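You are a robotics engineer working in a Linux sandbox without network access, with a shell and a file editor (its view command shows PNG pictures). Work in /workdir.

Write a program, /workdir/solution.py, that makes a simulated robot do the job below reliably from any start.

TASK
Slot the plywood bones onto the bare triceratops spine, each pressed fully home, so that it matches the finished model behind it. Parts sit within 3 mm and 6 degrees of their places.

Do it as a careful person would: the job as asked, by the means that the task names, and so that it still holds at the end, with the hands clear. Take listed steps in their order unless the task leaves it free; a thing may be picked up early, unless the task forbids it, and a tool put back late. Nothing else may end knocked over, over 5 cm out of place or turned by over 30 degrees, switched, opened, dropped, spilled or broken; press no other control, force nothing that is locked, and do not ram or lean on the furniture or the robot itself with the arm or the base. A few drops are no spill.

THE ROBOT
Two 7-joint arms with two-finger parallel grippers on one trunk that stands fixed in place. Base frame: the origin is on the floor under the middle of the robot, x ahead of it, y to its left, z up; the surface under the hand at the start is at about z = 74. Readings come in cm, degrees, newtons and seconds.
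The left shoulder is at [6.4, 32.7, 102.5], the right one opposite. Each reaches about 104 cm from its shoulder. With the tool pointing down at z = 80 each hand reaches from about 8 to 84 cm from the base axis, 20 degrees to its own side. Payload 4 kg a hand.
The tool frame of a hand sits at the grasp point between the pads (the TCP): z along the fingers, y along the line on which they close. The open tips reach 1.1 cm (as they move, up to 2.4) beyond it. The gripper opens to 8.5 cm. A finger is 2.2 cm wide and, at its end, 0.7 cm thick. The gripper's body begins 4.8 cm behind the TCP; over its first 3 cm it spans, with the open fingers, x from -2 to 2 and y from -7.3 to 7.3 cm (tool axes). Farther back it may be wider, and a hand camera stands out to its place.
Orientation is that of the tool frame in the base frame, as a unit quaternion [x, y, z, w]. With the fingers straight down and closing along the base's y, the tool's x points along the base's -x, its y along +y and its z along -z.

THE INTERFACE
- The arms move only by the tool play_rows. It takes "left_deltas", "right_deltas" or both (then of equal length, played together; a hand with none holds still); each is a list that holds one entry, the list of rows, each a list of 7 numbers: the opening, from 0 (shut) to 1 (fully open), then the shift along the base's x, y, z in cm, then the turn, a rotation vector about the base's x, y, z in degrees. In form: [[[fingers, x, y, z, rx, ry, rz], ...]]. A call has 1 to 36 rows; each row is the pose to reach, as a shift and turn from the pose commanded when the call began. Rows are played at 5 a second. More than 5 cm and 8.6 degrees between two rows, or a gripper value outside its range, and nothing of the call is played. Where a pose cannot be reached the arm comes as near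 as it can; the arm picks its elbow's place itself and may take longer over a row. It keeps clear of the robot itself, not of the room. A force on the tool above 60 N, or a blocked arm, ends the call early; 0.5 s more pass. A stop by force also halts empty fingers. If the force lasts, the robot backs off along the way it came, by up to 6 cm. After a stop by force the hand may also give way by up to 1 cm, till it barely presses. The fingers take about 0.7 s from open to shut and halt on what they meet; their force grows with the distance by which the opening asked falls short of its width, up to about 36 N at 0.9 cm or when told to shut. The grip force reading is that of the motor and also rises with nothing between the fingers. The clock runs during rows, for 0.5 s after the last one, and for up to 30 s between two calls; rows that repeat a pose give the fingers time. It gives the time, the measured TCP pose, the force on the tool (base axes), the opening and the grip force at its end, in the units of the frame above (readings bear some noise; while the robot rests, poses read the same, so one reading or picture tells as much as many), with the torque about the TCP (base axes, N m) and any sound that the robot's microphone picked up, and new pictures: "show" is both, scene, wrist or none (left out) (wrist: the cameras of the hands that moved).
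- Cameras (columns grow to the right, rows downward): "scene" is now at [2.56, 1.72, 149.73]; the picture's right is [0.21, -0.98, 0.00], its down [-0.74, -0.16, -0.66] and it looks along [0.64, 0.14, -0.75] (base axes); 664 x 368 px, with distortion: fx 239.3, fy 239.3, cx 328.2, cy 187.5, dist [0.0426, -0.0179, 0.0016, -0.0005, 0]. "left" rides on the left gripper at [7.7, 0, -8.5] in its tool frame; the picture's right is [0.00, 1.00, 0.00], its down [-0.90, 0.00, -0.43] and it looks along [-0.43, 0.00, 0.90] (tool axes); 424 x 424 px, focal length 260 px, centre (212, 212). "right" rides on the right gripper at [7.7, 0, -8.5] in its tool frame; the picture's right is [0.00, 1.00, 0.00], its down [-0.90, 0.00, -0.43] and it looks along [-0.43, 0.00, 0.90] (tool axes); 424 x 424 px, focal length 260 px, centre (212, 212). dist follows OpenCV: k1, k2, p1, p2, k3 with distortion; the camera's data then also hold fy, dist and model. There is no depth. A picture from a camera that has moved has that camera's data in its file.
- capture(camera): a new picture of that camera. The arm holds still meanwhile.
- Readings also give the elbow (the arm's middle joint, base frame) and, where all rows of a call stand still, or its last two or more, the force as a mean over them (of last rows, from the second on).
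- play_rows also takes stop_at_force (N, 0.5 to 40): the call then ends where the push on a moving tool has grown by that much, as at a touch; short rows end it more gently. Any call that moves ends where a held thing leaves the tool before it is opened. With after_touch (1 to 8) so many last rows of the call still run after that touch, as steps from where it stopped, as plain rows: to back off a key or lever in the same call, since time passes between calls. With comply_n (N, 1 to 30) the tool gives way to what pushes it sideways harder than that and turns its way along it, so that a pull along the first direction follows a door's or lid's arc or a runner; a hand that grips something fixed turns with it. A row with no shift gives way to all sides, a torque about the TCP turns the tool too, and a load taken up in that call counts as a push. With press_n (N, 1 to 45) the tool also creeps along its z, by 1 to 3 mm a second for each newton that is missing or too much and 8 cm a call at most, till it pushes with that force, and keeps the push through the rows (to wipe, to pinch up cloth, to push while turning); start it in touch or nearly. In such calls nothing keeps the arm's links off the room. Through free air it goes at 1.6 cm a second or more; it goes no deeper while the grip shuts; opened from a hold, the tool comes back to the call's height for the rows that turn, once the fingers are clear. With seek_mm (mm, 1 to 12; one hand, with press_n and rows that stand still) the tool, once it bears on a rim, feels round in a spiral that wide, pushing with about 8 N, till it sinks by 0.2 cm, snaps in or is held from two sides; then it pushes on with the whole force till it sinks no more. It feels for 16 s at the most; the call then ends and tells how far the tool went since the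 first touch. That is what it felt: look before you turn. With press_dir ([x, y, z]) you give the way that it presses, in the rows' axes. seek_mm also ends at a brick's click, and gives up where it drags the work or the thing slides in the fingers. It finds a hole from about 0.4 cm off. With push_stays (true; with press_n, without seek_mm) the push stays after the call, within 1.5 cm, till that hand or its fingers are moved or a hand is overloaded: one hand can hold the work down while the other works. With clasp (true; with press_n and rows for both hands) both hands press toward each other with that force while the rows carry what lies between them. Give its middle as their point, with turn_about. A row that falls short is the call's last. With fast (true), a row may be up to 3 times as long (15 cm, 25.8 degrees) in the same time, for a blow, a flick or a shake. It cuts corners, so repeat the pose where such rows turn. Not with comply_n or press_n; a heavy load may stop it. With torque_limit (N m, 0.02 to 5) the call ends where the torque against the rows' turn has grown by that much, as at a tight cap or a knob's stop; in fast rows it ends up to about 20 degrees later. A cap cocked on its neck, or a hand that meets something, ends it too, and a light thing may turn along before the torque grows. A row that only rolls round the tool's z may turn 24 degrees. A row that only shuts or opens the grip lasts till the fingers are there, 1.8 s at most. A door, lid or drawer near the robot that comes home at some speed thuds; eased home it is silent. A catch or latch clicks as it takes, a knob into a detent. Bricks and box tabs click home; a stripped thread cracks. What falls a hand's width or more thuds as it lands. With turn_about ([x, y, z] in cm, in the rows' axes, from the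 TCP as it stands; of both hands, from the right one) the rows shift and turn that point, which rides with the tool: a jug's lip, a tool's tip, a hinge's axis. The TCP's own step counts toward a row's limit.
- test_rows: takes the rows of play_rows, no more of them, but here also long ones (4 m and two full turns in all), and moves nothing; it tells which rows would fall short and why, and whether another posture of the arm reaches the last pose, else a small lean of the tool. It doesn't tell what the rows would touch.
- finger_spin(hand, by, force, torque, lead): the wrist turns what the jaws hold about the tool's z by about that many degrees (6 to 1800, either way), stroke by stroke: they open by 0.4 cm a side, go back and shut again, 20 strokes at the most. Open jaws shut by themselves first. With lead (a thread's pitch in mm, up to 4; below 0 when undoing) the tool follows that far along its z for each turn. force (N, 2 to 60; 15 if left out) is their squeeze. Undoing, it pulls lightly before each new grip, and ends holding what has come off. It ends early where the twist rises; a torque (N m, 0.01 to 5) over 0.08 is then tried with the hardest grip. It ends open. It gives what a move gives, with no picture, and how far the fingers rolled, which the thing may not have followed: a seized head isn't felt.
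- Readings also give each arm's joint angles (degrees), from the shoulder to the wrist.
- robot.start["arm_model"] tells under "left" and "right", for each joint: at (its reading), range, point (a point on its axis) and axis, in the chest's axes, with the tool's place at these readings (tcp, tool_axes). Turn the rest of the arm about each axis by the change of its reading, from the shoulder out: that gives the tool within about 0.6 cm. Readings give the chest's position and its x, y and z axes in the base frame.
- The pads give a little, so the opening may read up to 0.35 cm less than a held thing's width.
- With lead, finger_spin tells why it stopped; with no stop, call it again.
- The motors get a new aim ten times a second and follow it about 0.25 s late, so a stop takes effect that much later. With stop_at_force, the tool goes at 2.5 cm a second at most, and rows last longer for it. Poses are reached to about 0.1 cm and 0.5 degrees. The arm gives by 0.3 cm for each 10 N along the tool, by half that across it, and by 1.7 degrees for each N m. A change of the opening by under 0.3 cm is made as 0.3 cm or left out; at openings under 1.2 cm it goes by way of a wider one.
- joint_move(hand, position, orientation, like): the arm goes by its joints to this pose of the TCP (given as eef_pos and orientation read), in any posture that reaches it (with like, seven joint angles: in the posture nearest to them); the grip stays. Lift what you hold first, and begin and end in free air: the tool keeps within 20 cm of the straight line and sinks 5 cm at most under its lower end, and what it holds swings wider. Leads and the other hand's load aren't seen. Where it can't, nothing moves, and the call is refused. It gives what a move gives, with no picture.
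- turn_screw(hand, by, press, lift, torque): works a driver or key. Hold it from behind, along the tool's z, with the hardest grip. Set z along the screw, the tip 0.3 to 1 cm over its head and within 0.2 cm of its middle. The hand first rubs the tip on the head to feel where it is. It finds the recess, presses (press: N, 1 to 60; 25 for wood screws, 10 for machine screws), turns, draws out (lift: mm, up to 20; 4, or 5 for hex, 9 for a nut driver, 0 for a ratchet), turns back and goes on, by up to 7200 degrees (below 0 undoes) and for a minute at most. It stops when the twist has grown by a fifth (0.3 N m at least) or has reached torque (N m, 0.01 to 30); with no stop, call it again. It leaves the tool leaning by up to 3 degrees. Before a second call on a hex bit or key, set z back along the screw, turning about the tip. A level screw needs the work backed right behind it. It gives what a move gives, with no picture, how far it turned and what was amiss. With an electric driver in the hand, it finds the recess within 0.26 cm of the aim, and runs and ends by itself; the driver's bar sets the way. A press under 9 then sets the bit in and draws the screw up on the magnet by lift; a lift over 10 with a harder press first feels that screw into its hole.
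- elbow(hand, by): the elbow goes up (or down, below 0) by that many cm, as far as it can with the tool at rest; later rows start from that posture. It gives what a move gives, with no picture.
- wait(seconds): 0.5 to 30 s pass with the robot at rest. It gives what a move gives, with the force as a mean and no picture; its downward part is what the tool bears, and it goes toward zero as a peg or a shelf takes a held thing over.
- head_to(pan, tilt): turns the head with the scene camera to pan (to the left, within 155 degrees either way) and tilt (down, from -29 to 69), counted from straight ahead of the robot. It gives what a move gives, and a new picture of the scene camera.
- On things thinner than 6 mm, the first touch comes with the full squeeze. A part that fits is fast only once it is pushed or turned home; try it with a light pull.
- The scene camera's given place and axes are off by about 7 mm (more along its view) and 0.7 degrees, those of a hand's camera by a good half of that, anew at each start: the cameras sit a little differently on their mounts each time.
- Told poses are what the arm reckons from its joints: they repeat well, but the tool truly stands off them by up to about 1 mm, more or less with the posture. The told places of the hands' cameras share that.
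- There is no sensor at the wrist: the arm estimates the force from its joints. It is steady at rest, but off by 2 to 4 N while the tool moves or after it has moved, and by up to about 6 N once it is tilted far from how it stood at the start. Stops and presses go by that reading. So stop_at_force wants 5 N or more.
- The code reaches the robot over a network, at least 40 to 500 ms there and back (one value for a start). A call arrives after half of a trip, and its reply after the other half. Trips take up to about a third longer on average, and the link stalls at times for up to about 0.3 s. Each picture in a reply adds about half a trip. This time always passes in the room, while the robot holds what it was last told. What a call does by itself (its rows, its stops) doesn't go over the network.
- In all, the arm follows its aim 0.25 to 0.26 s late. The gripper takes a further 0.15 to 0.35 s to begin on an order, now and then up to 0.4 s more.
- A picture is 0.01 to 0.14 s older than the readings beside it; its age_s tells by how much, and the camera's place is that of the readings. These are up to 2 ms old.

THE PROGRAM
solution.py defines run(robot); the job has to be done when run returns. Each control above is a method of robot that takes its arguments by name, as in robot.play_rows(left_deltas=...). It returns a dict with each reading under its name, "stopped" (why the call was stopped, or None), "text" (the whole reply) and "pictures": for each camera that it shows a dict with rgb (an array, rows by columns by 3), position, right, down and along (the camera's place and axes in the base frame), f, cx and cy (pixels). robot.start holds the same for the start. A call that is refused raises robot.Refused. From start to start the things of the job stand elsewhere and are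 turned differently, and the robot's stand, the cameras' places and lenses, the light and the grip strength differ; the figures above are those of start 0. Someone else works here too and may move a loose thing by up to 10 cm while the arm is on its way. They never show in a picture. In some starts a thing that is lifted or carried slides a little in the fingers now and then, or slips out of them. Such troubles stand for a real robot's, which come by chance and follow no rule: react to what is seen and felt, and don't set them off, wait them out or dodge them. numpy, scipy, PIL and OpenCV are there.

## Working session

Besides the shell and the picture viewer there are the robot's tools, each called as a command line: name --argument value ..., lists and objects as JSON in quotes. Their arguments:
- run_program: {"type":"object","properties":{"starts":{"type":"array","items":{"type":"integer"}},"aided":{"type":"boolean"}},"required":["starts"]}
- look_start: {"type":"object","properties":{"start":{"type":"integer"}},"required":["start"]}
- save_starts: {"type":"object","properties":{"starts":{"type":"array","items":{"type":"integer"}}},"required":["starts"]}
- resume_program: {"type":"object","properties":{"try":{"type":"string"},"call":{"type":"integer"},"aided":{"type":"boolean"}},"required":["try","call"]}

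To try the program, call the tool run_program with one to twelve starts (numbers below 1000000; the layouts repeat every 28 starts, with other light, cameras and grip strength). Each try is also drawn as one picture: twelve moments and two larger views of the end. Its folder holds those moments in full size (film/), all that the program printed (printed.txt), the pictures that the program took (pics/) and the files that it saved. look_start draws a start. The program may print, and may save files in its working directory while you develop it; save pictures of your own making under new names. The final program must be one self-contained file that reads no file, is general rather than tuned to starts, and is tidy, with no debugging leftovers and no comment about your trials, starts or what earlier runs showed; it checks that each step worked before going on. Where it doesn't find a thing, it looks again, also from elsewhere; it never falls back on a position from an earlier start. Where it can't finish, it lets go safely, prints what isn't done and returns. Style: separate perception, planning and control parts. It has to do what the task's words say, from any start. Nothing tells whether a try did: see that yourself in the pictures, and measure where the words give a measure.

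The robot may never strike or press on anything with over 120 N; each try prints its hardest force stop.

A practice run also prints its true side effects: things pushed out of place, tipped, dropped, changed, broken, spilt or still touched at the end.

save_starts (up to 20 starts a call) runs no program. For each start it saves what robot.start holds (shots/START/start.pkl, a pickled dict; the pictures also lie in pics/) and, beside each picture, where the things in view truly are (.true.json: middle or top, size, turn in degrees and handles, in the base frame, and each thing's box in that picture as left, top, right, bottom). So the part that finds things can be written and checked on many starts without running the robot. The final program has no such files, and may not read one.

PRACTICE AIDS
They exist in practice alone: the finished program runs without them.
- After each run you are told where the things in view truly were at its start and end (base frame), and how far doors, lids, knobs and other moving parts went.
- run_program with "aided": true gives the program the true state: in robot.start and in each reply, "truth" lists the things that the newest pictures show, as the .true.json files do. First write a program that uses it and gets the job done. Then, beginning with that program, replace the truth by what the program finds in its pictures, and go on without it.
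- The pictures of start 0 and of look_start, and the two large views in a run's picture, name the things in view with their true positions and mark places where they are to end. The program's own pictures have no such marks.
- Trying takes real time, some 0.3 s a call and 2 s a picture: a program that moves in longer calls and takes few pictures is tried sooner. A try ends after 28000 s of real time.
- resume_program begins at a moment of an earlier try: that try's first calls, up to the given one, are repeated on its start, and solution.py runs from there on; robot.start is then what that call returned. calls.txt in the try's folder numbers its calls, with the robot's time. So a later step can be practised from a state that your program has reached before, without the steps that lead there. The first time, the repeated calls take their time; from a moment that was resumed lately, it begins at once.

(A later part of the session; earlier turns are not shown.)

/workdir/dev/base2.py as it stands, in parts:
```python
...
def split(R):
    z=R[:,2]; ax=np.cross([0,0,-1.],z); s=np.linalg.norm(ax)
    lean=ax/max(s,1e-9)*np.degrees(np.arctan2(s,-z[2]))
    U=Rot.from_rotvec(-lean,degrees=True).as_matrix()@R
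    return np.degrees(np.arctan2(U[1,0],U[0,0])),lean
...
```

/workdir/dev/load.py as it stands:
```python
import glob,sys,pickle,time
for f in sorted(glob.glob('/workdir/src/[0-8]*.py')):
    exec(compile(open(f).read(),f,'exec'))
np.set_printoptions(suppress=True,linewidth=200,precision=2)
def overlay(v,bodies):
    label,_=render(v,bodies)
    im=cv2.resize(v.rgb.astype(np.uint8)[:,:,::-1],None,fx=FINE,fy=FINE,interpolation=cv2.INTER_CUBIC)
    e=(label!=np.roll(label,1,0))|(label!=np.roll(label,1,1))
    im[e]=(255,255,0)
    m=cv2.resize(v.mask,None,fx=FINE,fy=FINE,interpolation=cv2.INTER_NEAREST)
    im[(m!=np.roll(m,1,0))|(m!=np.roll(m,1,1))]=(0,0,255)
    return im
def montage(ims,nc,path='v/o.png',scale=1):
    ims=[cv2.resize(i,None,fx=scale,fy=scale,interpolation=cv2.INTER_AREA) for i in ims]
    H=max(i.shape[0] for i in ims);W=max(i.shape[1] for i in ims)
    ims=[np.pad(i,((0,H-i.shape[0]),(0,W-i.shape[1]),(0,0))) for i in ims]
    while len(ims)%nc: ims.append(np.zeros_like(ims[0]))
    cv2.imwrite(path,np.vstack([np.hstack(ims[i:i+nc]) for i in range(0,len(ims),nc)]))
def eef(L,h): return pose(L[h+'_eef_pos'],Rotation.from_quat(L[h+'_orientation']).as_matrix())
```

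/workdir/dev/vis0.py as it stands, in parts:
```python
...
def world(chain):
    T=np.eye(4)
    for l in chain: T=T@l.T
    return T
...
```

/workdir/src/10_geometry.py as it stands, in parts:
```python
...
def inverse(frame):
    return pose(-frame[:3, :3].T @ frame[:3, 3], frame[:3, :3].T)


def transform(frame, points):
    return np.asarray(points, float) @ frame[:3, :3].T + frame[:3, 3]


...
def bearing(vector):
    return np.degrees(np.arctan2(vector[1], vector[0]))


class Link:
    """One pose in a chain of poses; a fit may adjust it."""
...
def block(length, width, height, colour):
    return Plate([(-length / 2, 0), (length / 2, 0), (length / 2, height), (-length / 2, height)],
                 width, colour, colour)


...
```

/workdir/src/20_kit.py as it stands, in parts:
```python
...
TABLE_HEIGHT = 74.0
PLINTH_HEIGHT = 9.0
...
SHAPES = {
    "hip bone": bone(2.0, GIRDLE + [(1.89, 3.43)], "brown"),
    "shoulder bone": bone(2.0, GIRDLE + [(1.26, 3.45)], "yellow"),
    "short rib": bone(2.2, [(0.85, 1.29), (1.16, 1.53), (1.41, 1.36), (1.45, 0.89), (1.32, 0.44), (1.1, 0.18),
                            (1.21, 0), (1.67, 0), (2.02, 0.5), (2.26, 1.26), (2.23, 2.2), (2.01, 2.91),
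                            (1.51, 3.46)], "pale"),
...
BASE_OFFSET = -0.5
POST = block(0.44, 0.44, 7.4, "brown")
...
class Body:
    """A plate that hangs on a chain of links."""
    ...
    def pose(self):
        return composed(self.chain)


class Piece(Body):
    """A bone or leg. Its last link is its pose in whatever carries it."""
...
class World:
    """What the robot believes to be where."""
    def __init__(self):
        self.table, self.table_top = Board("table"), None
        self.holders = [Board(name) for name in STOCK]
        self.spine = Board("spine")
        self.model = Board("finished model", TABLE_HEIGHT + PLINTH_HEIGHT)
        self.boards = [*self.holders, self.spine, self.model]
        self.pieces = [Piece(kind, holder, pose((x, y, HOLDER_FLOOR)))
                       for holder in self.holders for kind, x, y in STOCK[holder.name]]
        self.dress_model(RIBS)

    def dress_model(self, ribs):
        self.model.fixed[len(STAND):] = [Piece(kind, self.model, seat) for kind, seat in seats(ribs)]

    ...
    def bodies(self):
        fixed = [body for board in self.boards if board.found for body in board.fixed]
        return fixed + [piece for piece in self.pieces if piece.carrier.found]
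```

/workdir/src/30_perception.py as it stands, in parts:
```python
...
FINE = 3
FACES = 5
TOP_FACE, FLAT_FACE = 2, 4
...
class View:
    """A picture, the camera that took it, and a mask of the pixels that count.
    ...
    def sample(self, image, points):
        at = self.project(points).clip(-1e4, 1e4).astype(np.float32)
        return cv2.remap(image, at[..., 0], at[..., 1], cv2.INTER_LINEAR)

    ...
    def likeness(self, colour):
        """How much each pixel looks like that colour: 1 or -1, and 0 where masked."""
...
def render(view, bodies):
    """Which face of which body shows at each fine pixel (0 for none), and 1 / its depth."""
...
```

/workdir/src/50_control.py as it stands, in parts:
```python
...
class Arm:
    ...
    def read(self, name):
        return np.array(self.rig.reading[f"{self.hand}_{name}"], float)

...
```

View /workdir/v/a.png

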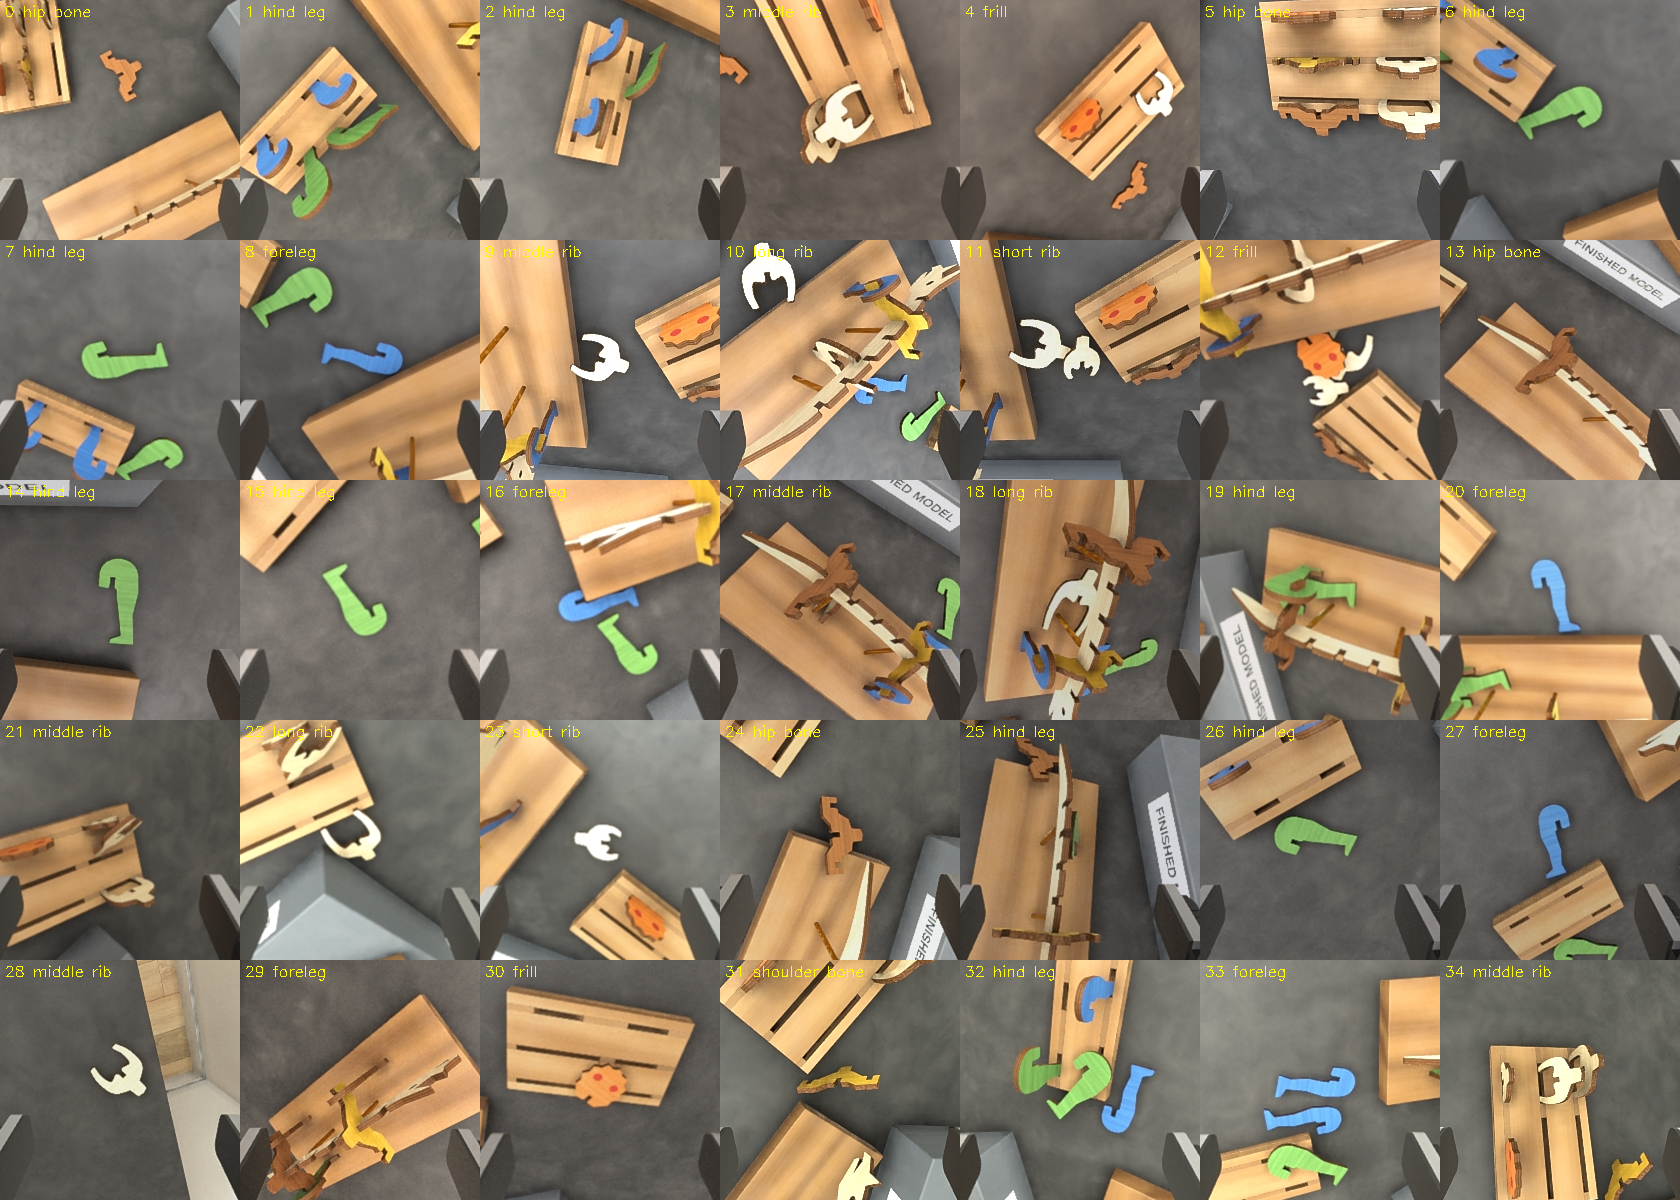

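View /workdir/v/o.png

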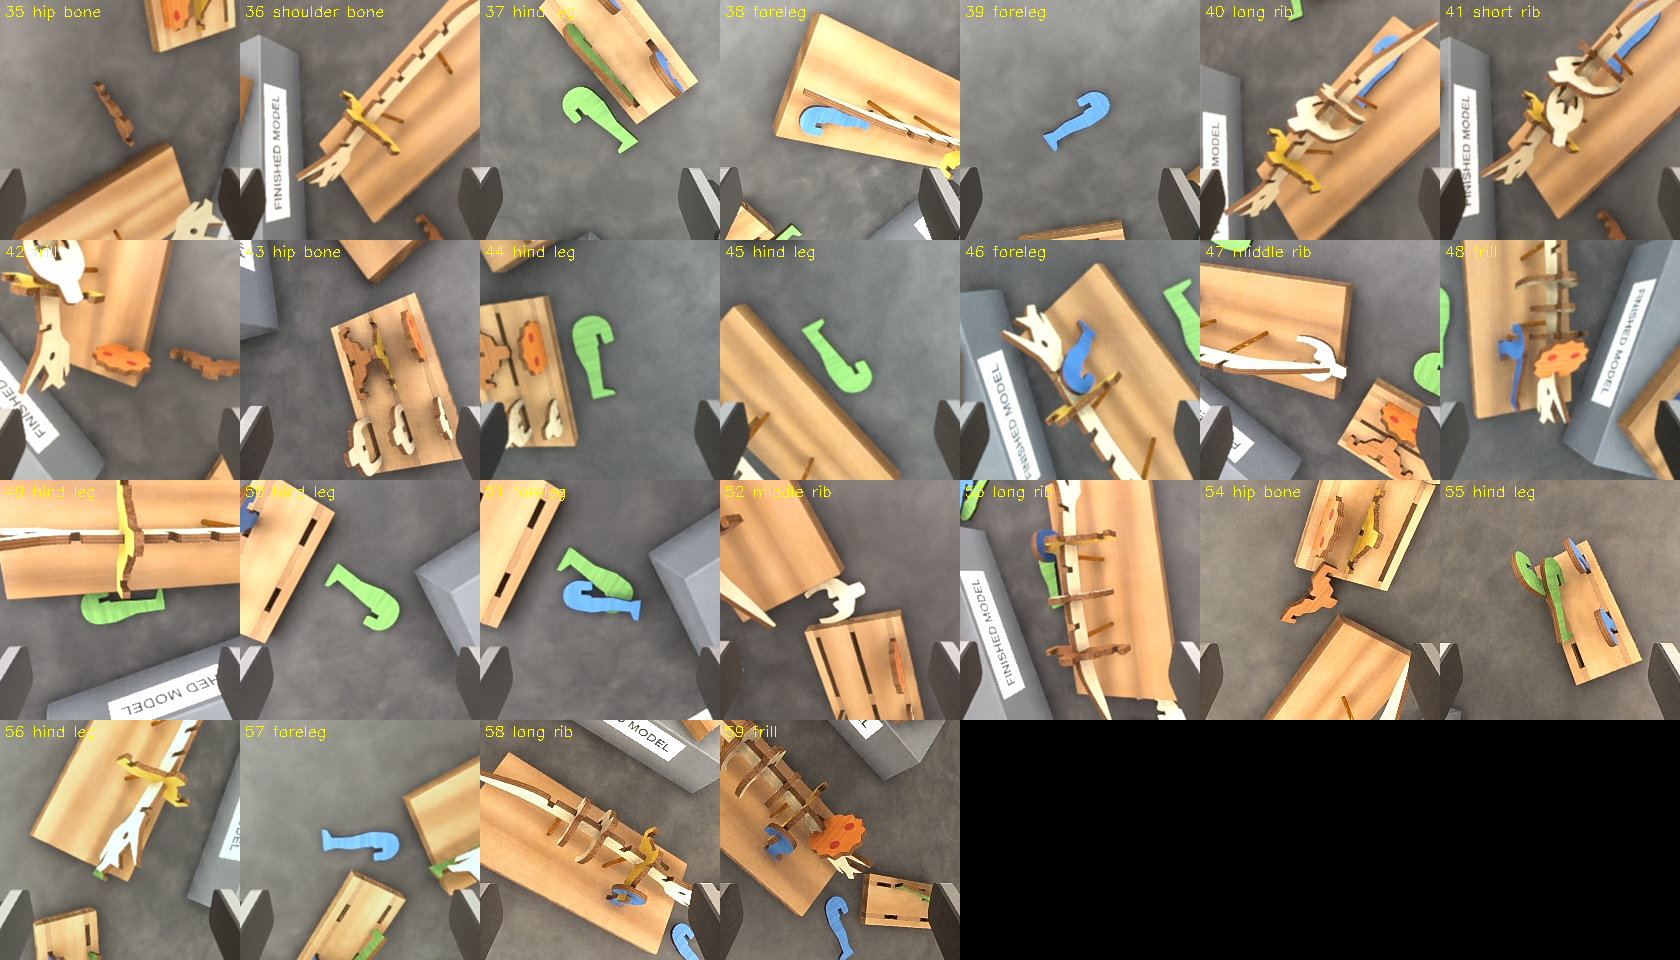

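```bash
cd /workdir && cat > dev/drops.py <<'EOF'
exec(open('/workdir/dev/load.py').read())
RECS=[]
for f in sorted(glob.glob('/workdir/runs/010*/drops.pkl')):
    for r in pickle.load(open(f,'rb')): r['run']=f.split('/')[3]; RECS.append(r)
def restore(r):
    w=World(); w.dress_model(('middle rib','long rib','short rib'))
    for b in w.boards: b.origin=b.link.pose=r['world']['boards'][b.name].copy(); b.found=True
    w.table_top=r['world']['table']; names={b.name:b for b in w.boards}
    w.pieces=[Piece(k,names[c],p) for k,c,p in r['world']['pieces']]
    for p in w.pieces: p.seat=p.link.pose
    views=[]
    for v in r['views']:
        V=View(v['picture'],Link(v['mount'])); V.mask=v['mask'].copy(); views.append(V)
    return w,views
EOF
cat > dev/v2.py <<'EOF'
exec(open('dev/drops.py').read())
S={}
for r in RECS[::2]:
    w,views=restore(r)
    for v in views:
        B=w.bodies(); L=render(v,B)[0][1::3,1::3]; v.likeness('grey'); F=np.dstack([v.maps['tint'],v.maps['light']])
        here={}
        for l in np.unique(L)[1:]:
            b=B[(l-1)//FACES]; face=(l-1)%FACES
            m=(cv2.erode((L==l).astype(np.uint8),np.ones((3,3)))>0)&(v.mask>0)
            c=b.plate.colour
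            name=('wood top' if face==TOP_FACE else 'wood side') if c=='wood' else (c if face==FLAT_FACE else 'rim')
            if m.sum()>25 and b.plate is not POST: here.setdefault(name,[]).append(F[m])
        for n,x in here.items():
            x=np.vstack(x); wt=np.median(np.vstack(here['wood top']),0) if 'wood top' in here else np.full(3,np.nan)
            S.setdefault(n,[]).append(np.r_[np.median(x,0),np.median(x,0)-wt,np.diff(np.quantile(x,[.16,.84],axis=0),axis=0)[0]/2])
for n,x in S.items():
    x=np.array(x); print(f'{n:10s}',len(x),'mean',np.nanmean(x[:,:3],0),'sd',np.nanstd(x[:,:3],0),'rel wood',np.nanmean(x[:,3:6],0),np.nanstd(x[:,3:6],0),'inner',np.median(x[:,6:],0))
ims=[]
for k in (0,14,22,50):
    w,views=restore(RECS[k]); print(w.model.link.pose[:3,3],bearing(w.model.link.pose[:,0]),w.table_top.round().tolist()); ims.append(overlay(views[0],w.bodies()))
montage(ims,2,scale=.55)
EOF
python3 dev/v2.py
```

```text
wood side  142 mean [ 0.27 -0.38 -0.25] sd [0.03 0.05 0.23] rel wood [ 0.06 -0.06 -0.57] [0.04 0.05 0.19] inner [0.03 0.07 0.14]
wood top   143 mean [ 0.21 -0.32  0.33] sd [0.03 0.03 0.13] rel wood [0. 0. 0.] [0. 0. 0.] inner [0.05 0.05 0.14]
rim        138 mean [ 0.31 -0.37 -0.15] sd [0.03 0.05 0.17] rel wood [ 0.1  -0.05 -0.47] [0.05 0.06 0.13] inner [0.05 0.08 0.2 ]
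pale       118 mean [ 0.06 -0.18  0.47] sd [0.06 0.08 0.25] rel wood [-0.15  0.13  0.14] [0.06 0.09 0.2 ] inner [0.03 0.04 0.1 ]
yellow     56 mean [ 0.2  -0.86  0.27] sd [0.06 0.2  0.27] rel wood [-0.02 -0.54 -0.06] [0.07 0.2  0.23] inner [0.02 0.09 0.11]
orange     49 mean [ 0.52 -0.6  -0.12] sd [0.09 0.12 0.31] rel wood [ 0.3  -0.28 -0.43] [0.09 0.12 0.25] inner [0.04 0.05 0.09]
blue       85 mean [-0.31  0.3  -0.17] sd [0.15 0.17 0.28] rel wood [-0.52  0.62 -0.5 ] [0.15 0.17 0.26] inner [0.1  0.04 0.1 ]
green      32 mean [-0.24 -0.51  0.11] sd [0.14 0.17 0.25] rel wood [-0.46 -0.18 -0.22] [0.17 0.17 0.24] inner [0.05 0.03 0.08]
brown      14 mean [ 0.36 -0.4  -0.27] sd [0.1  0.13 0.17] rel wood [ 0.13 -0.07 -0.59] [0.11 0.14 0.17] inner [0.02 0.02 0.09]
[105.89   4.56  82.99] -115.76459285667886 [[122.0, 68.0], [62.0, 70.0], [34.0, 70.0], [33.0, 69.0], [31.0, -53.0], [31.0, -59.0], [32.0, -60.0], [71.0, -61.0], [121.0, -61.0], [122.0, 24.0]]
[100.82  -0.31  82.96] -116.09700642321098 [[120.0, 44.0], [119.0, 64.0], [29.0, 64.0], [29.0, -65.0], [49.0, -66.0], [74.0, -67.0], [119.0, -67.0], [120.0, -51.0]]
[90.84 -5.4  82.97] -115.67559639258968 [[110.0, 59.0], [74.0, 60.0], [20.0, 60.0], [19.0, 4.0], [19.0, -70.0], [68.0, -71.0], [109.0, -71.0], [110.0, 14.0]]
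[90.85  4.52 83.01] -115.57476360118358 [[107.0, 68.0], [106.0, 69.0], [19.0, 69.0], [18.0, 68.0], [18.0, 56.0], [19.0, -58.0], [106.0, -58.0], [107.0, 26.0]]
```

View /workdir/v/o.png

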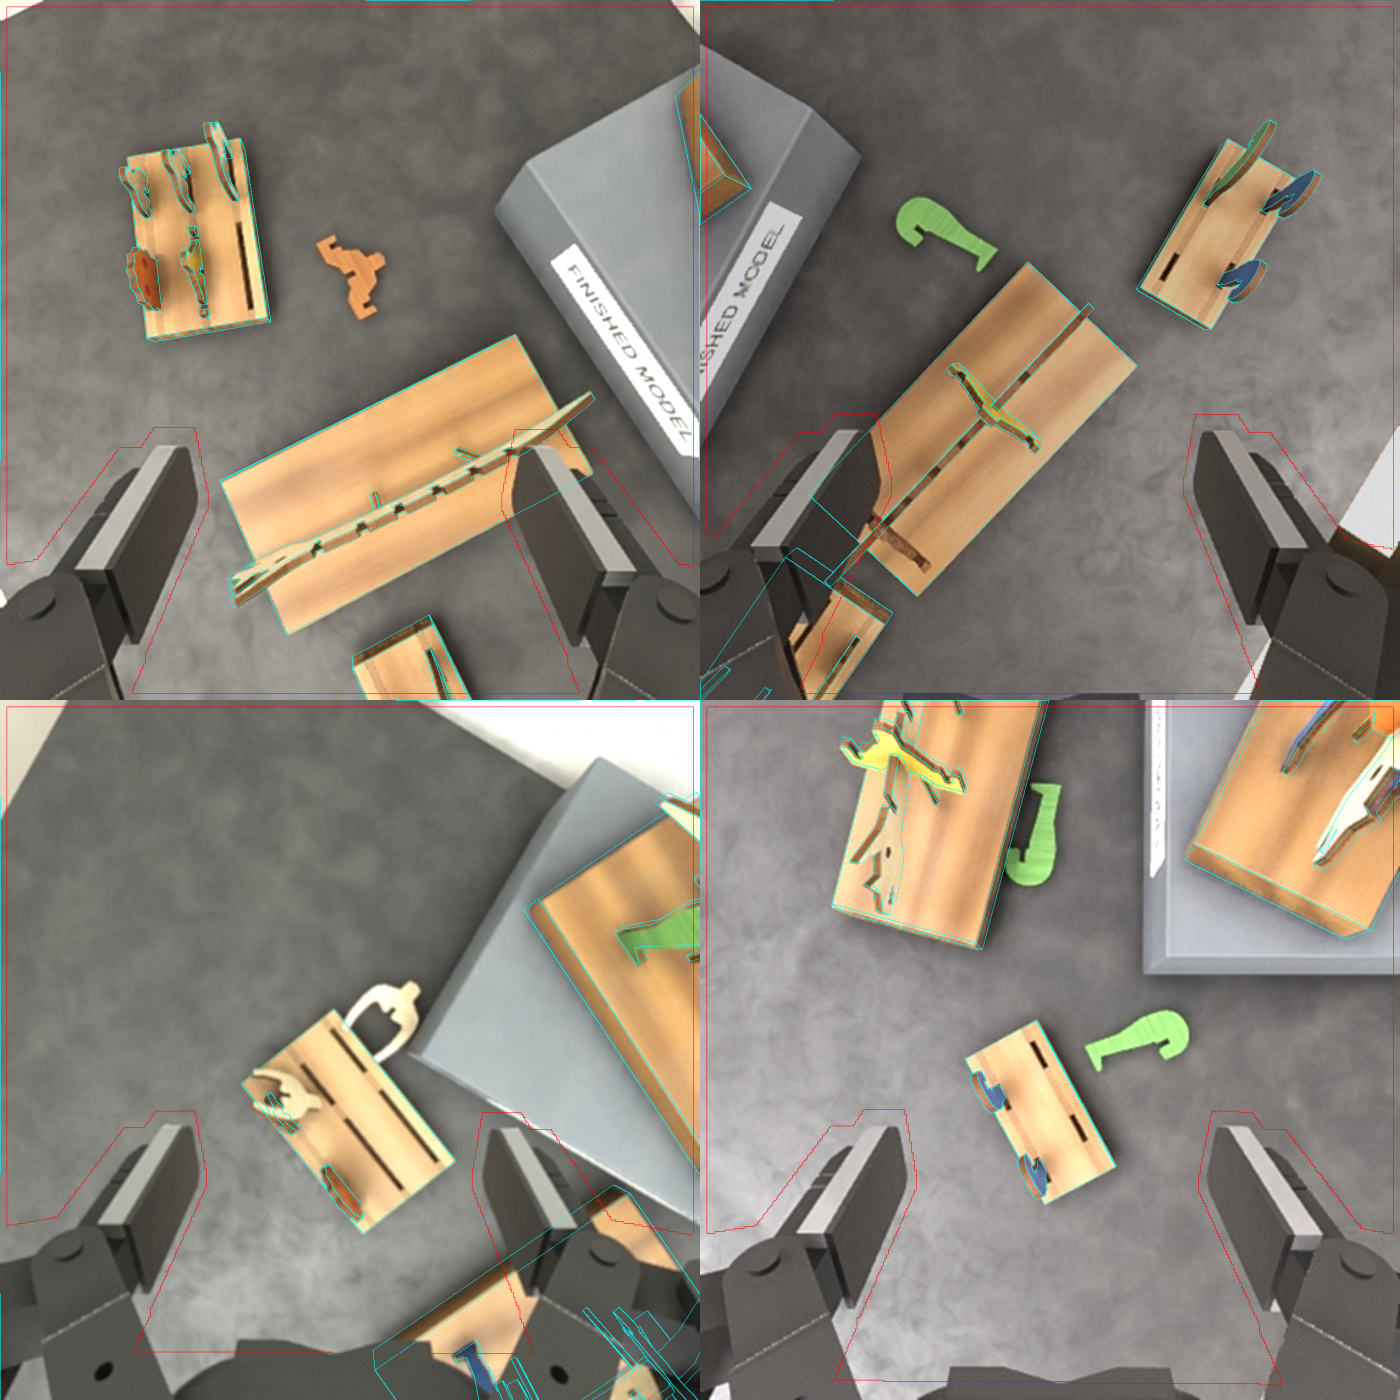

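```bash
cd /workdir && cat > dev/v3.py <<'EOF'
exec(open('dev/drops.py').read())
def back(v,px,z):
    d=v.pose[:3,:3]@np.r_[(np.array(px)/1.65-.5-v.centre)/v.focal,1]; o=v.pose[:3,3]; return o+d*(z-o[2])/d[2]
for k,pts in ((0,[((527,163),83),((496,210),74)]),(14,[((110,108),83),((161,157),74)]),(22,[((408,352),83),((598,58),83)]),(50,[((443,273),83),((443,20),83),((690,273),83),((455,257),83)])):
    w,views=restore(RECS[k]); m=w.model.link.pose@pose((-.5,0,0),yaw=115)
    print(k,[transform(inverse(m),back(views[0],p,z)) for p,z in pts])
# rectified top views
ims=[]
for k in (0,14,22,50,51,24,25,36):
    w,views=restore(RECS[k]); m=w.model.link.pose@pose((-.5,0,0),yaw=115)
    g=np.stack(np.broadcast_arrays(np.arange(22,-22,-.125)[:,None],np.arange(22,-22,-.125),0.),-1)
    im=views[0].sample(views[0].rgb,transform(m,g)).astype(np.uint8)[:,:,::-1].copy()
    im[::40,:]=im[:,::40][:1,:1]*0+255; im[:,::40]=255
    ims.append(im)
montage(ims,4)
EOF
python3 dev/v3.py
```

```text
0 [array([-14.29,  17.56,   0.02]), array([-13.76,  17.66,  -8.98])]
14 [array([-13.6 , -18.34,   0.04]), array([-13.52, -18.32,  -8.96])]
22 [array([-14.54,  18.68,   0.04]), array([13.24, 17.74,  0.05])]
50 [array([-15.75, -19.48,  -0.03]), array([-16.2 ,   0.06,  -0.02]), array([  3.59, -19.15,  -0.03]), array([-14.83, -18.21,  -0.03])]
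```

View /workdir/v/o.png

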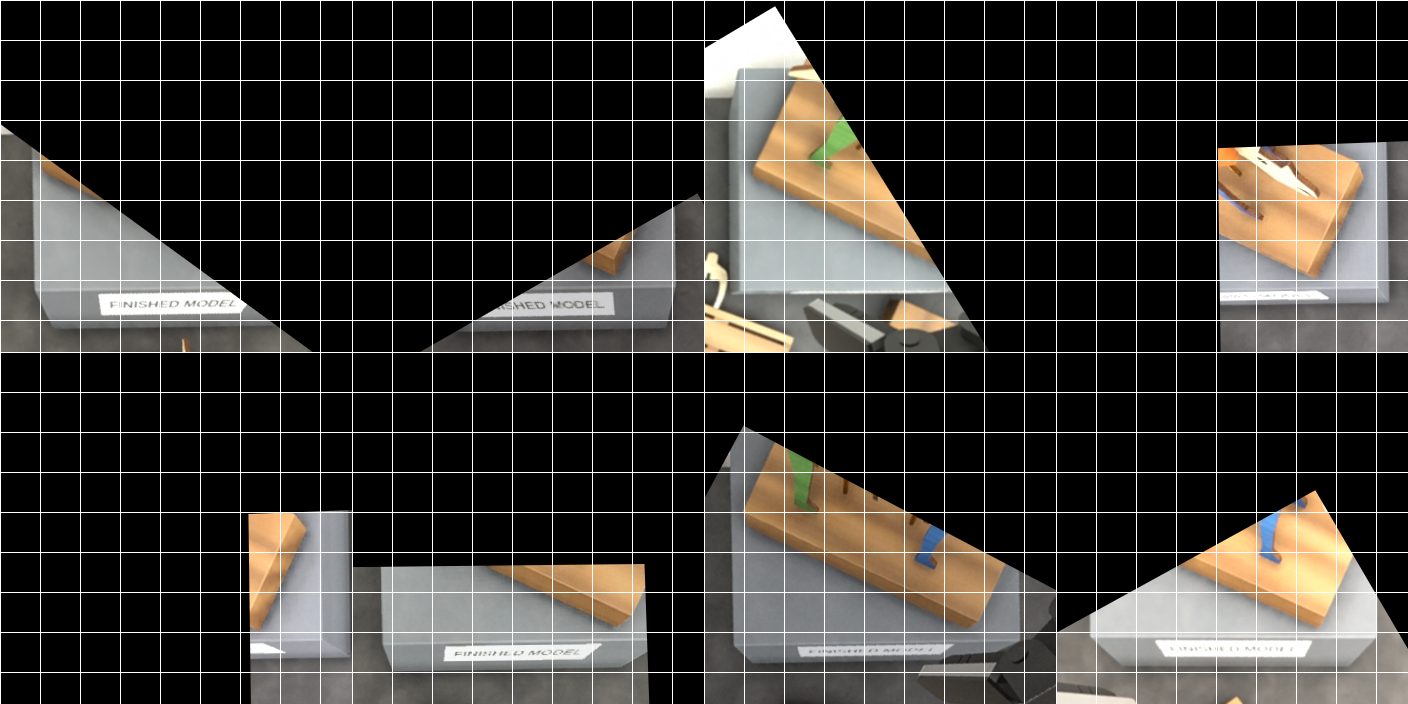

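```bash
cd /workdir && python3 - <<'EOF'
s=open('src/20_kit.py').read()
s=s.replace('''        self.boards = [*self.holders, self.spine, self.model]
''','''        self.boards = [*self.holders, self.spine, self.model]
        self.plinth = Body(block(29, 37, PLINTH_HEIGHT, "grey"),
                           [self.model.link, Link(pose((BASE_OFFSET, 0, -PLINTH_HEIGHT), yaw=115))])
''')
s=s.replace('''        return fixed + [piece for piece in self.pieces if piece.carrier.found]''','''        return [self.plinth] * self.model.found + fixed + [piece for piece in self.pieces if piece.carrier.found]''')
open('src/20_kit.py','w').write(s)
EOF
cat > dev/loose0.py <<'EOF'
class Clues:
    """For each pixel of a view, how strongly it speaks for (1) or against (-1) a stray piece."""

    def __init__(self, world, view, colour):
        bodies = world.bodies()
        labels, nearness = (image[1::FINE, 1::FINE] for image in render(view, bodies))
        view.likeness("grey")
        shade = np.dstack([view.maps["tint"], view.maps["light"]]).astype(np.float32)
        table = np.zeros_like(view.mask)
        grid = np.stack(np.meshgrid(*(np.arange(n) for n in view.mask.shape[::-1])), -1)
        rays = np.dstack([(grid - view.centre) / view.focal, np.ones(view.mask.shape)]) @ view.pose[:3, :3].T
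        depth = (view.pose[2, 3] - TABLE_HEIGHT) / np.maximum(-rays[..., 2], 1e-3)
        ground = view.pose[:2, 3] + rays[..., :2] * depth[..., None]
        area = np.zeros((300, 300), np.uint8)
        cv2.fillConvexPoly(area, (world.table_top + 100).astype(np.int32), 1)
        cells = (ground + 100).clip(0, 299).astype(int)
        on_table = cv2.erode(area, np.ones((5, 5)))[cells[..., 1], cells[..., 0]] > 0
        counts = (view.mask > 0) & (on_table | (labels > 0))
        expected, spread = np.zeros_like(shade), np.zeros_like(shade) + (0.03, 0.035, 0.25)
        for label in np.unique(labels[counts]):
            here = labels == label
            expected[here] = np.median(shade[here & counts], 0)
            if label:
                plate = bodies[(label - 1) // FACES].plate
                spread[here] = {"wood": (0.04, 0.05, 0.2), "grey": (0.04, 0.06, 1)}.get(plate.colour, (0.07, 0.1, 0.35))
        near = np.ones((5, 5), np.uint8)
        spread = cv2.dilate(spread, near)
        beyond = np.maximum(np.maximum(shade - cv2.dilate(expected, near), cv2.erode(expected, near) - shade), 0)
        usual = np.minimum(((beyond / spread) ** 2).sum(2), 16) + 2 * np.log(spread.prod(2))

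        def cost(name):
            middle, way, width = (np.array(v, np.float32) for v in LOOKS[name])
            off = shade - middle
            along = np.clip((off / width ** 2) @ way / ((way / width) @ (way / width)), -1, 1)
            return (((off - along[..., None] * way) / width) ** 2).sum(2) + 2 * np.log(width.prod()) + 1.5
        face, rim = (np.clip((usual - cost(name)) / 6, -1, 1) for name in (colour, "rim"))
        self.map = (np.maximum(face, np.minimum(rim, 0.3)) * counts).astype(np.float32)
        self.depth = np.minimum(depth, 1 / np.maximum(nearness, 1e-4)).astype(np.float32)
        self.view = view


LOOKS = {"rim": ((0.33, -0.42, -0.3), (0.06, -0.08, -0.25), (0.06, 0.08, 0.25)),
         "brown": ((0.38, -0.46, -0.1), (0.06, -0.07, -0.2), (0.05, 0.06, 0.2)),
         "pale": ((0.04, -0.17, 0.6), (0.04, -0.09, -0.25), (0.04, 0.05, 0.25)),
         "yellow": ((0.2, -0.9, 0.35), (0.04, -0.25, -0.1), (0.07, 0.12, 0.35)),
         "orange": ((0.58, -0.66, -0.1), (0.12, -0.12, -0.2), (0.09, 0.12, 0.35)),
         "green": ((-0.3, -0.52, 0.2), (-0.1, -0.15, -0.1), (0.1, 0.1, 0.35)),
         "blue": ((-0.42, 0.38, 0.0), (-0.2, 0.15, -0.1), (0.1, 0.1, 0.35))}
EOF
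cat > dev/v4.py <<'EOF'
exec(open('dev/drops.py').read()); exec(open('dev/loose0.py').read())
ims=[]
for k in map(int,sys.argv[1:]):
    r=RECS[k]; w,views=restore(r)
    for v in views[1:4]:
        c=Clues(w,v,SHAPES[r['kind']].colour); s=np.s_[112:312,112:312]
        m=c.map[s]; im=np.dstack([np.clip(-m,0,1)*160,np.clip(m,0,1)*255,np.clip(m,0,1)*255]).astype(np.uint8)
        ims+= [v.rgb[s][:,:,::-1].astype(np.uint8),im]
montage(ims,6,scale=1.25)
EOF
python3 dev/v4.py 13 24 43 21 17 10
```

```text
(no output)
```

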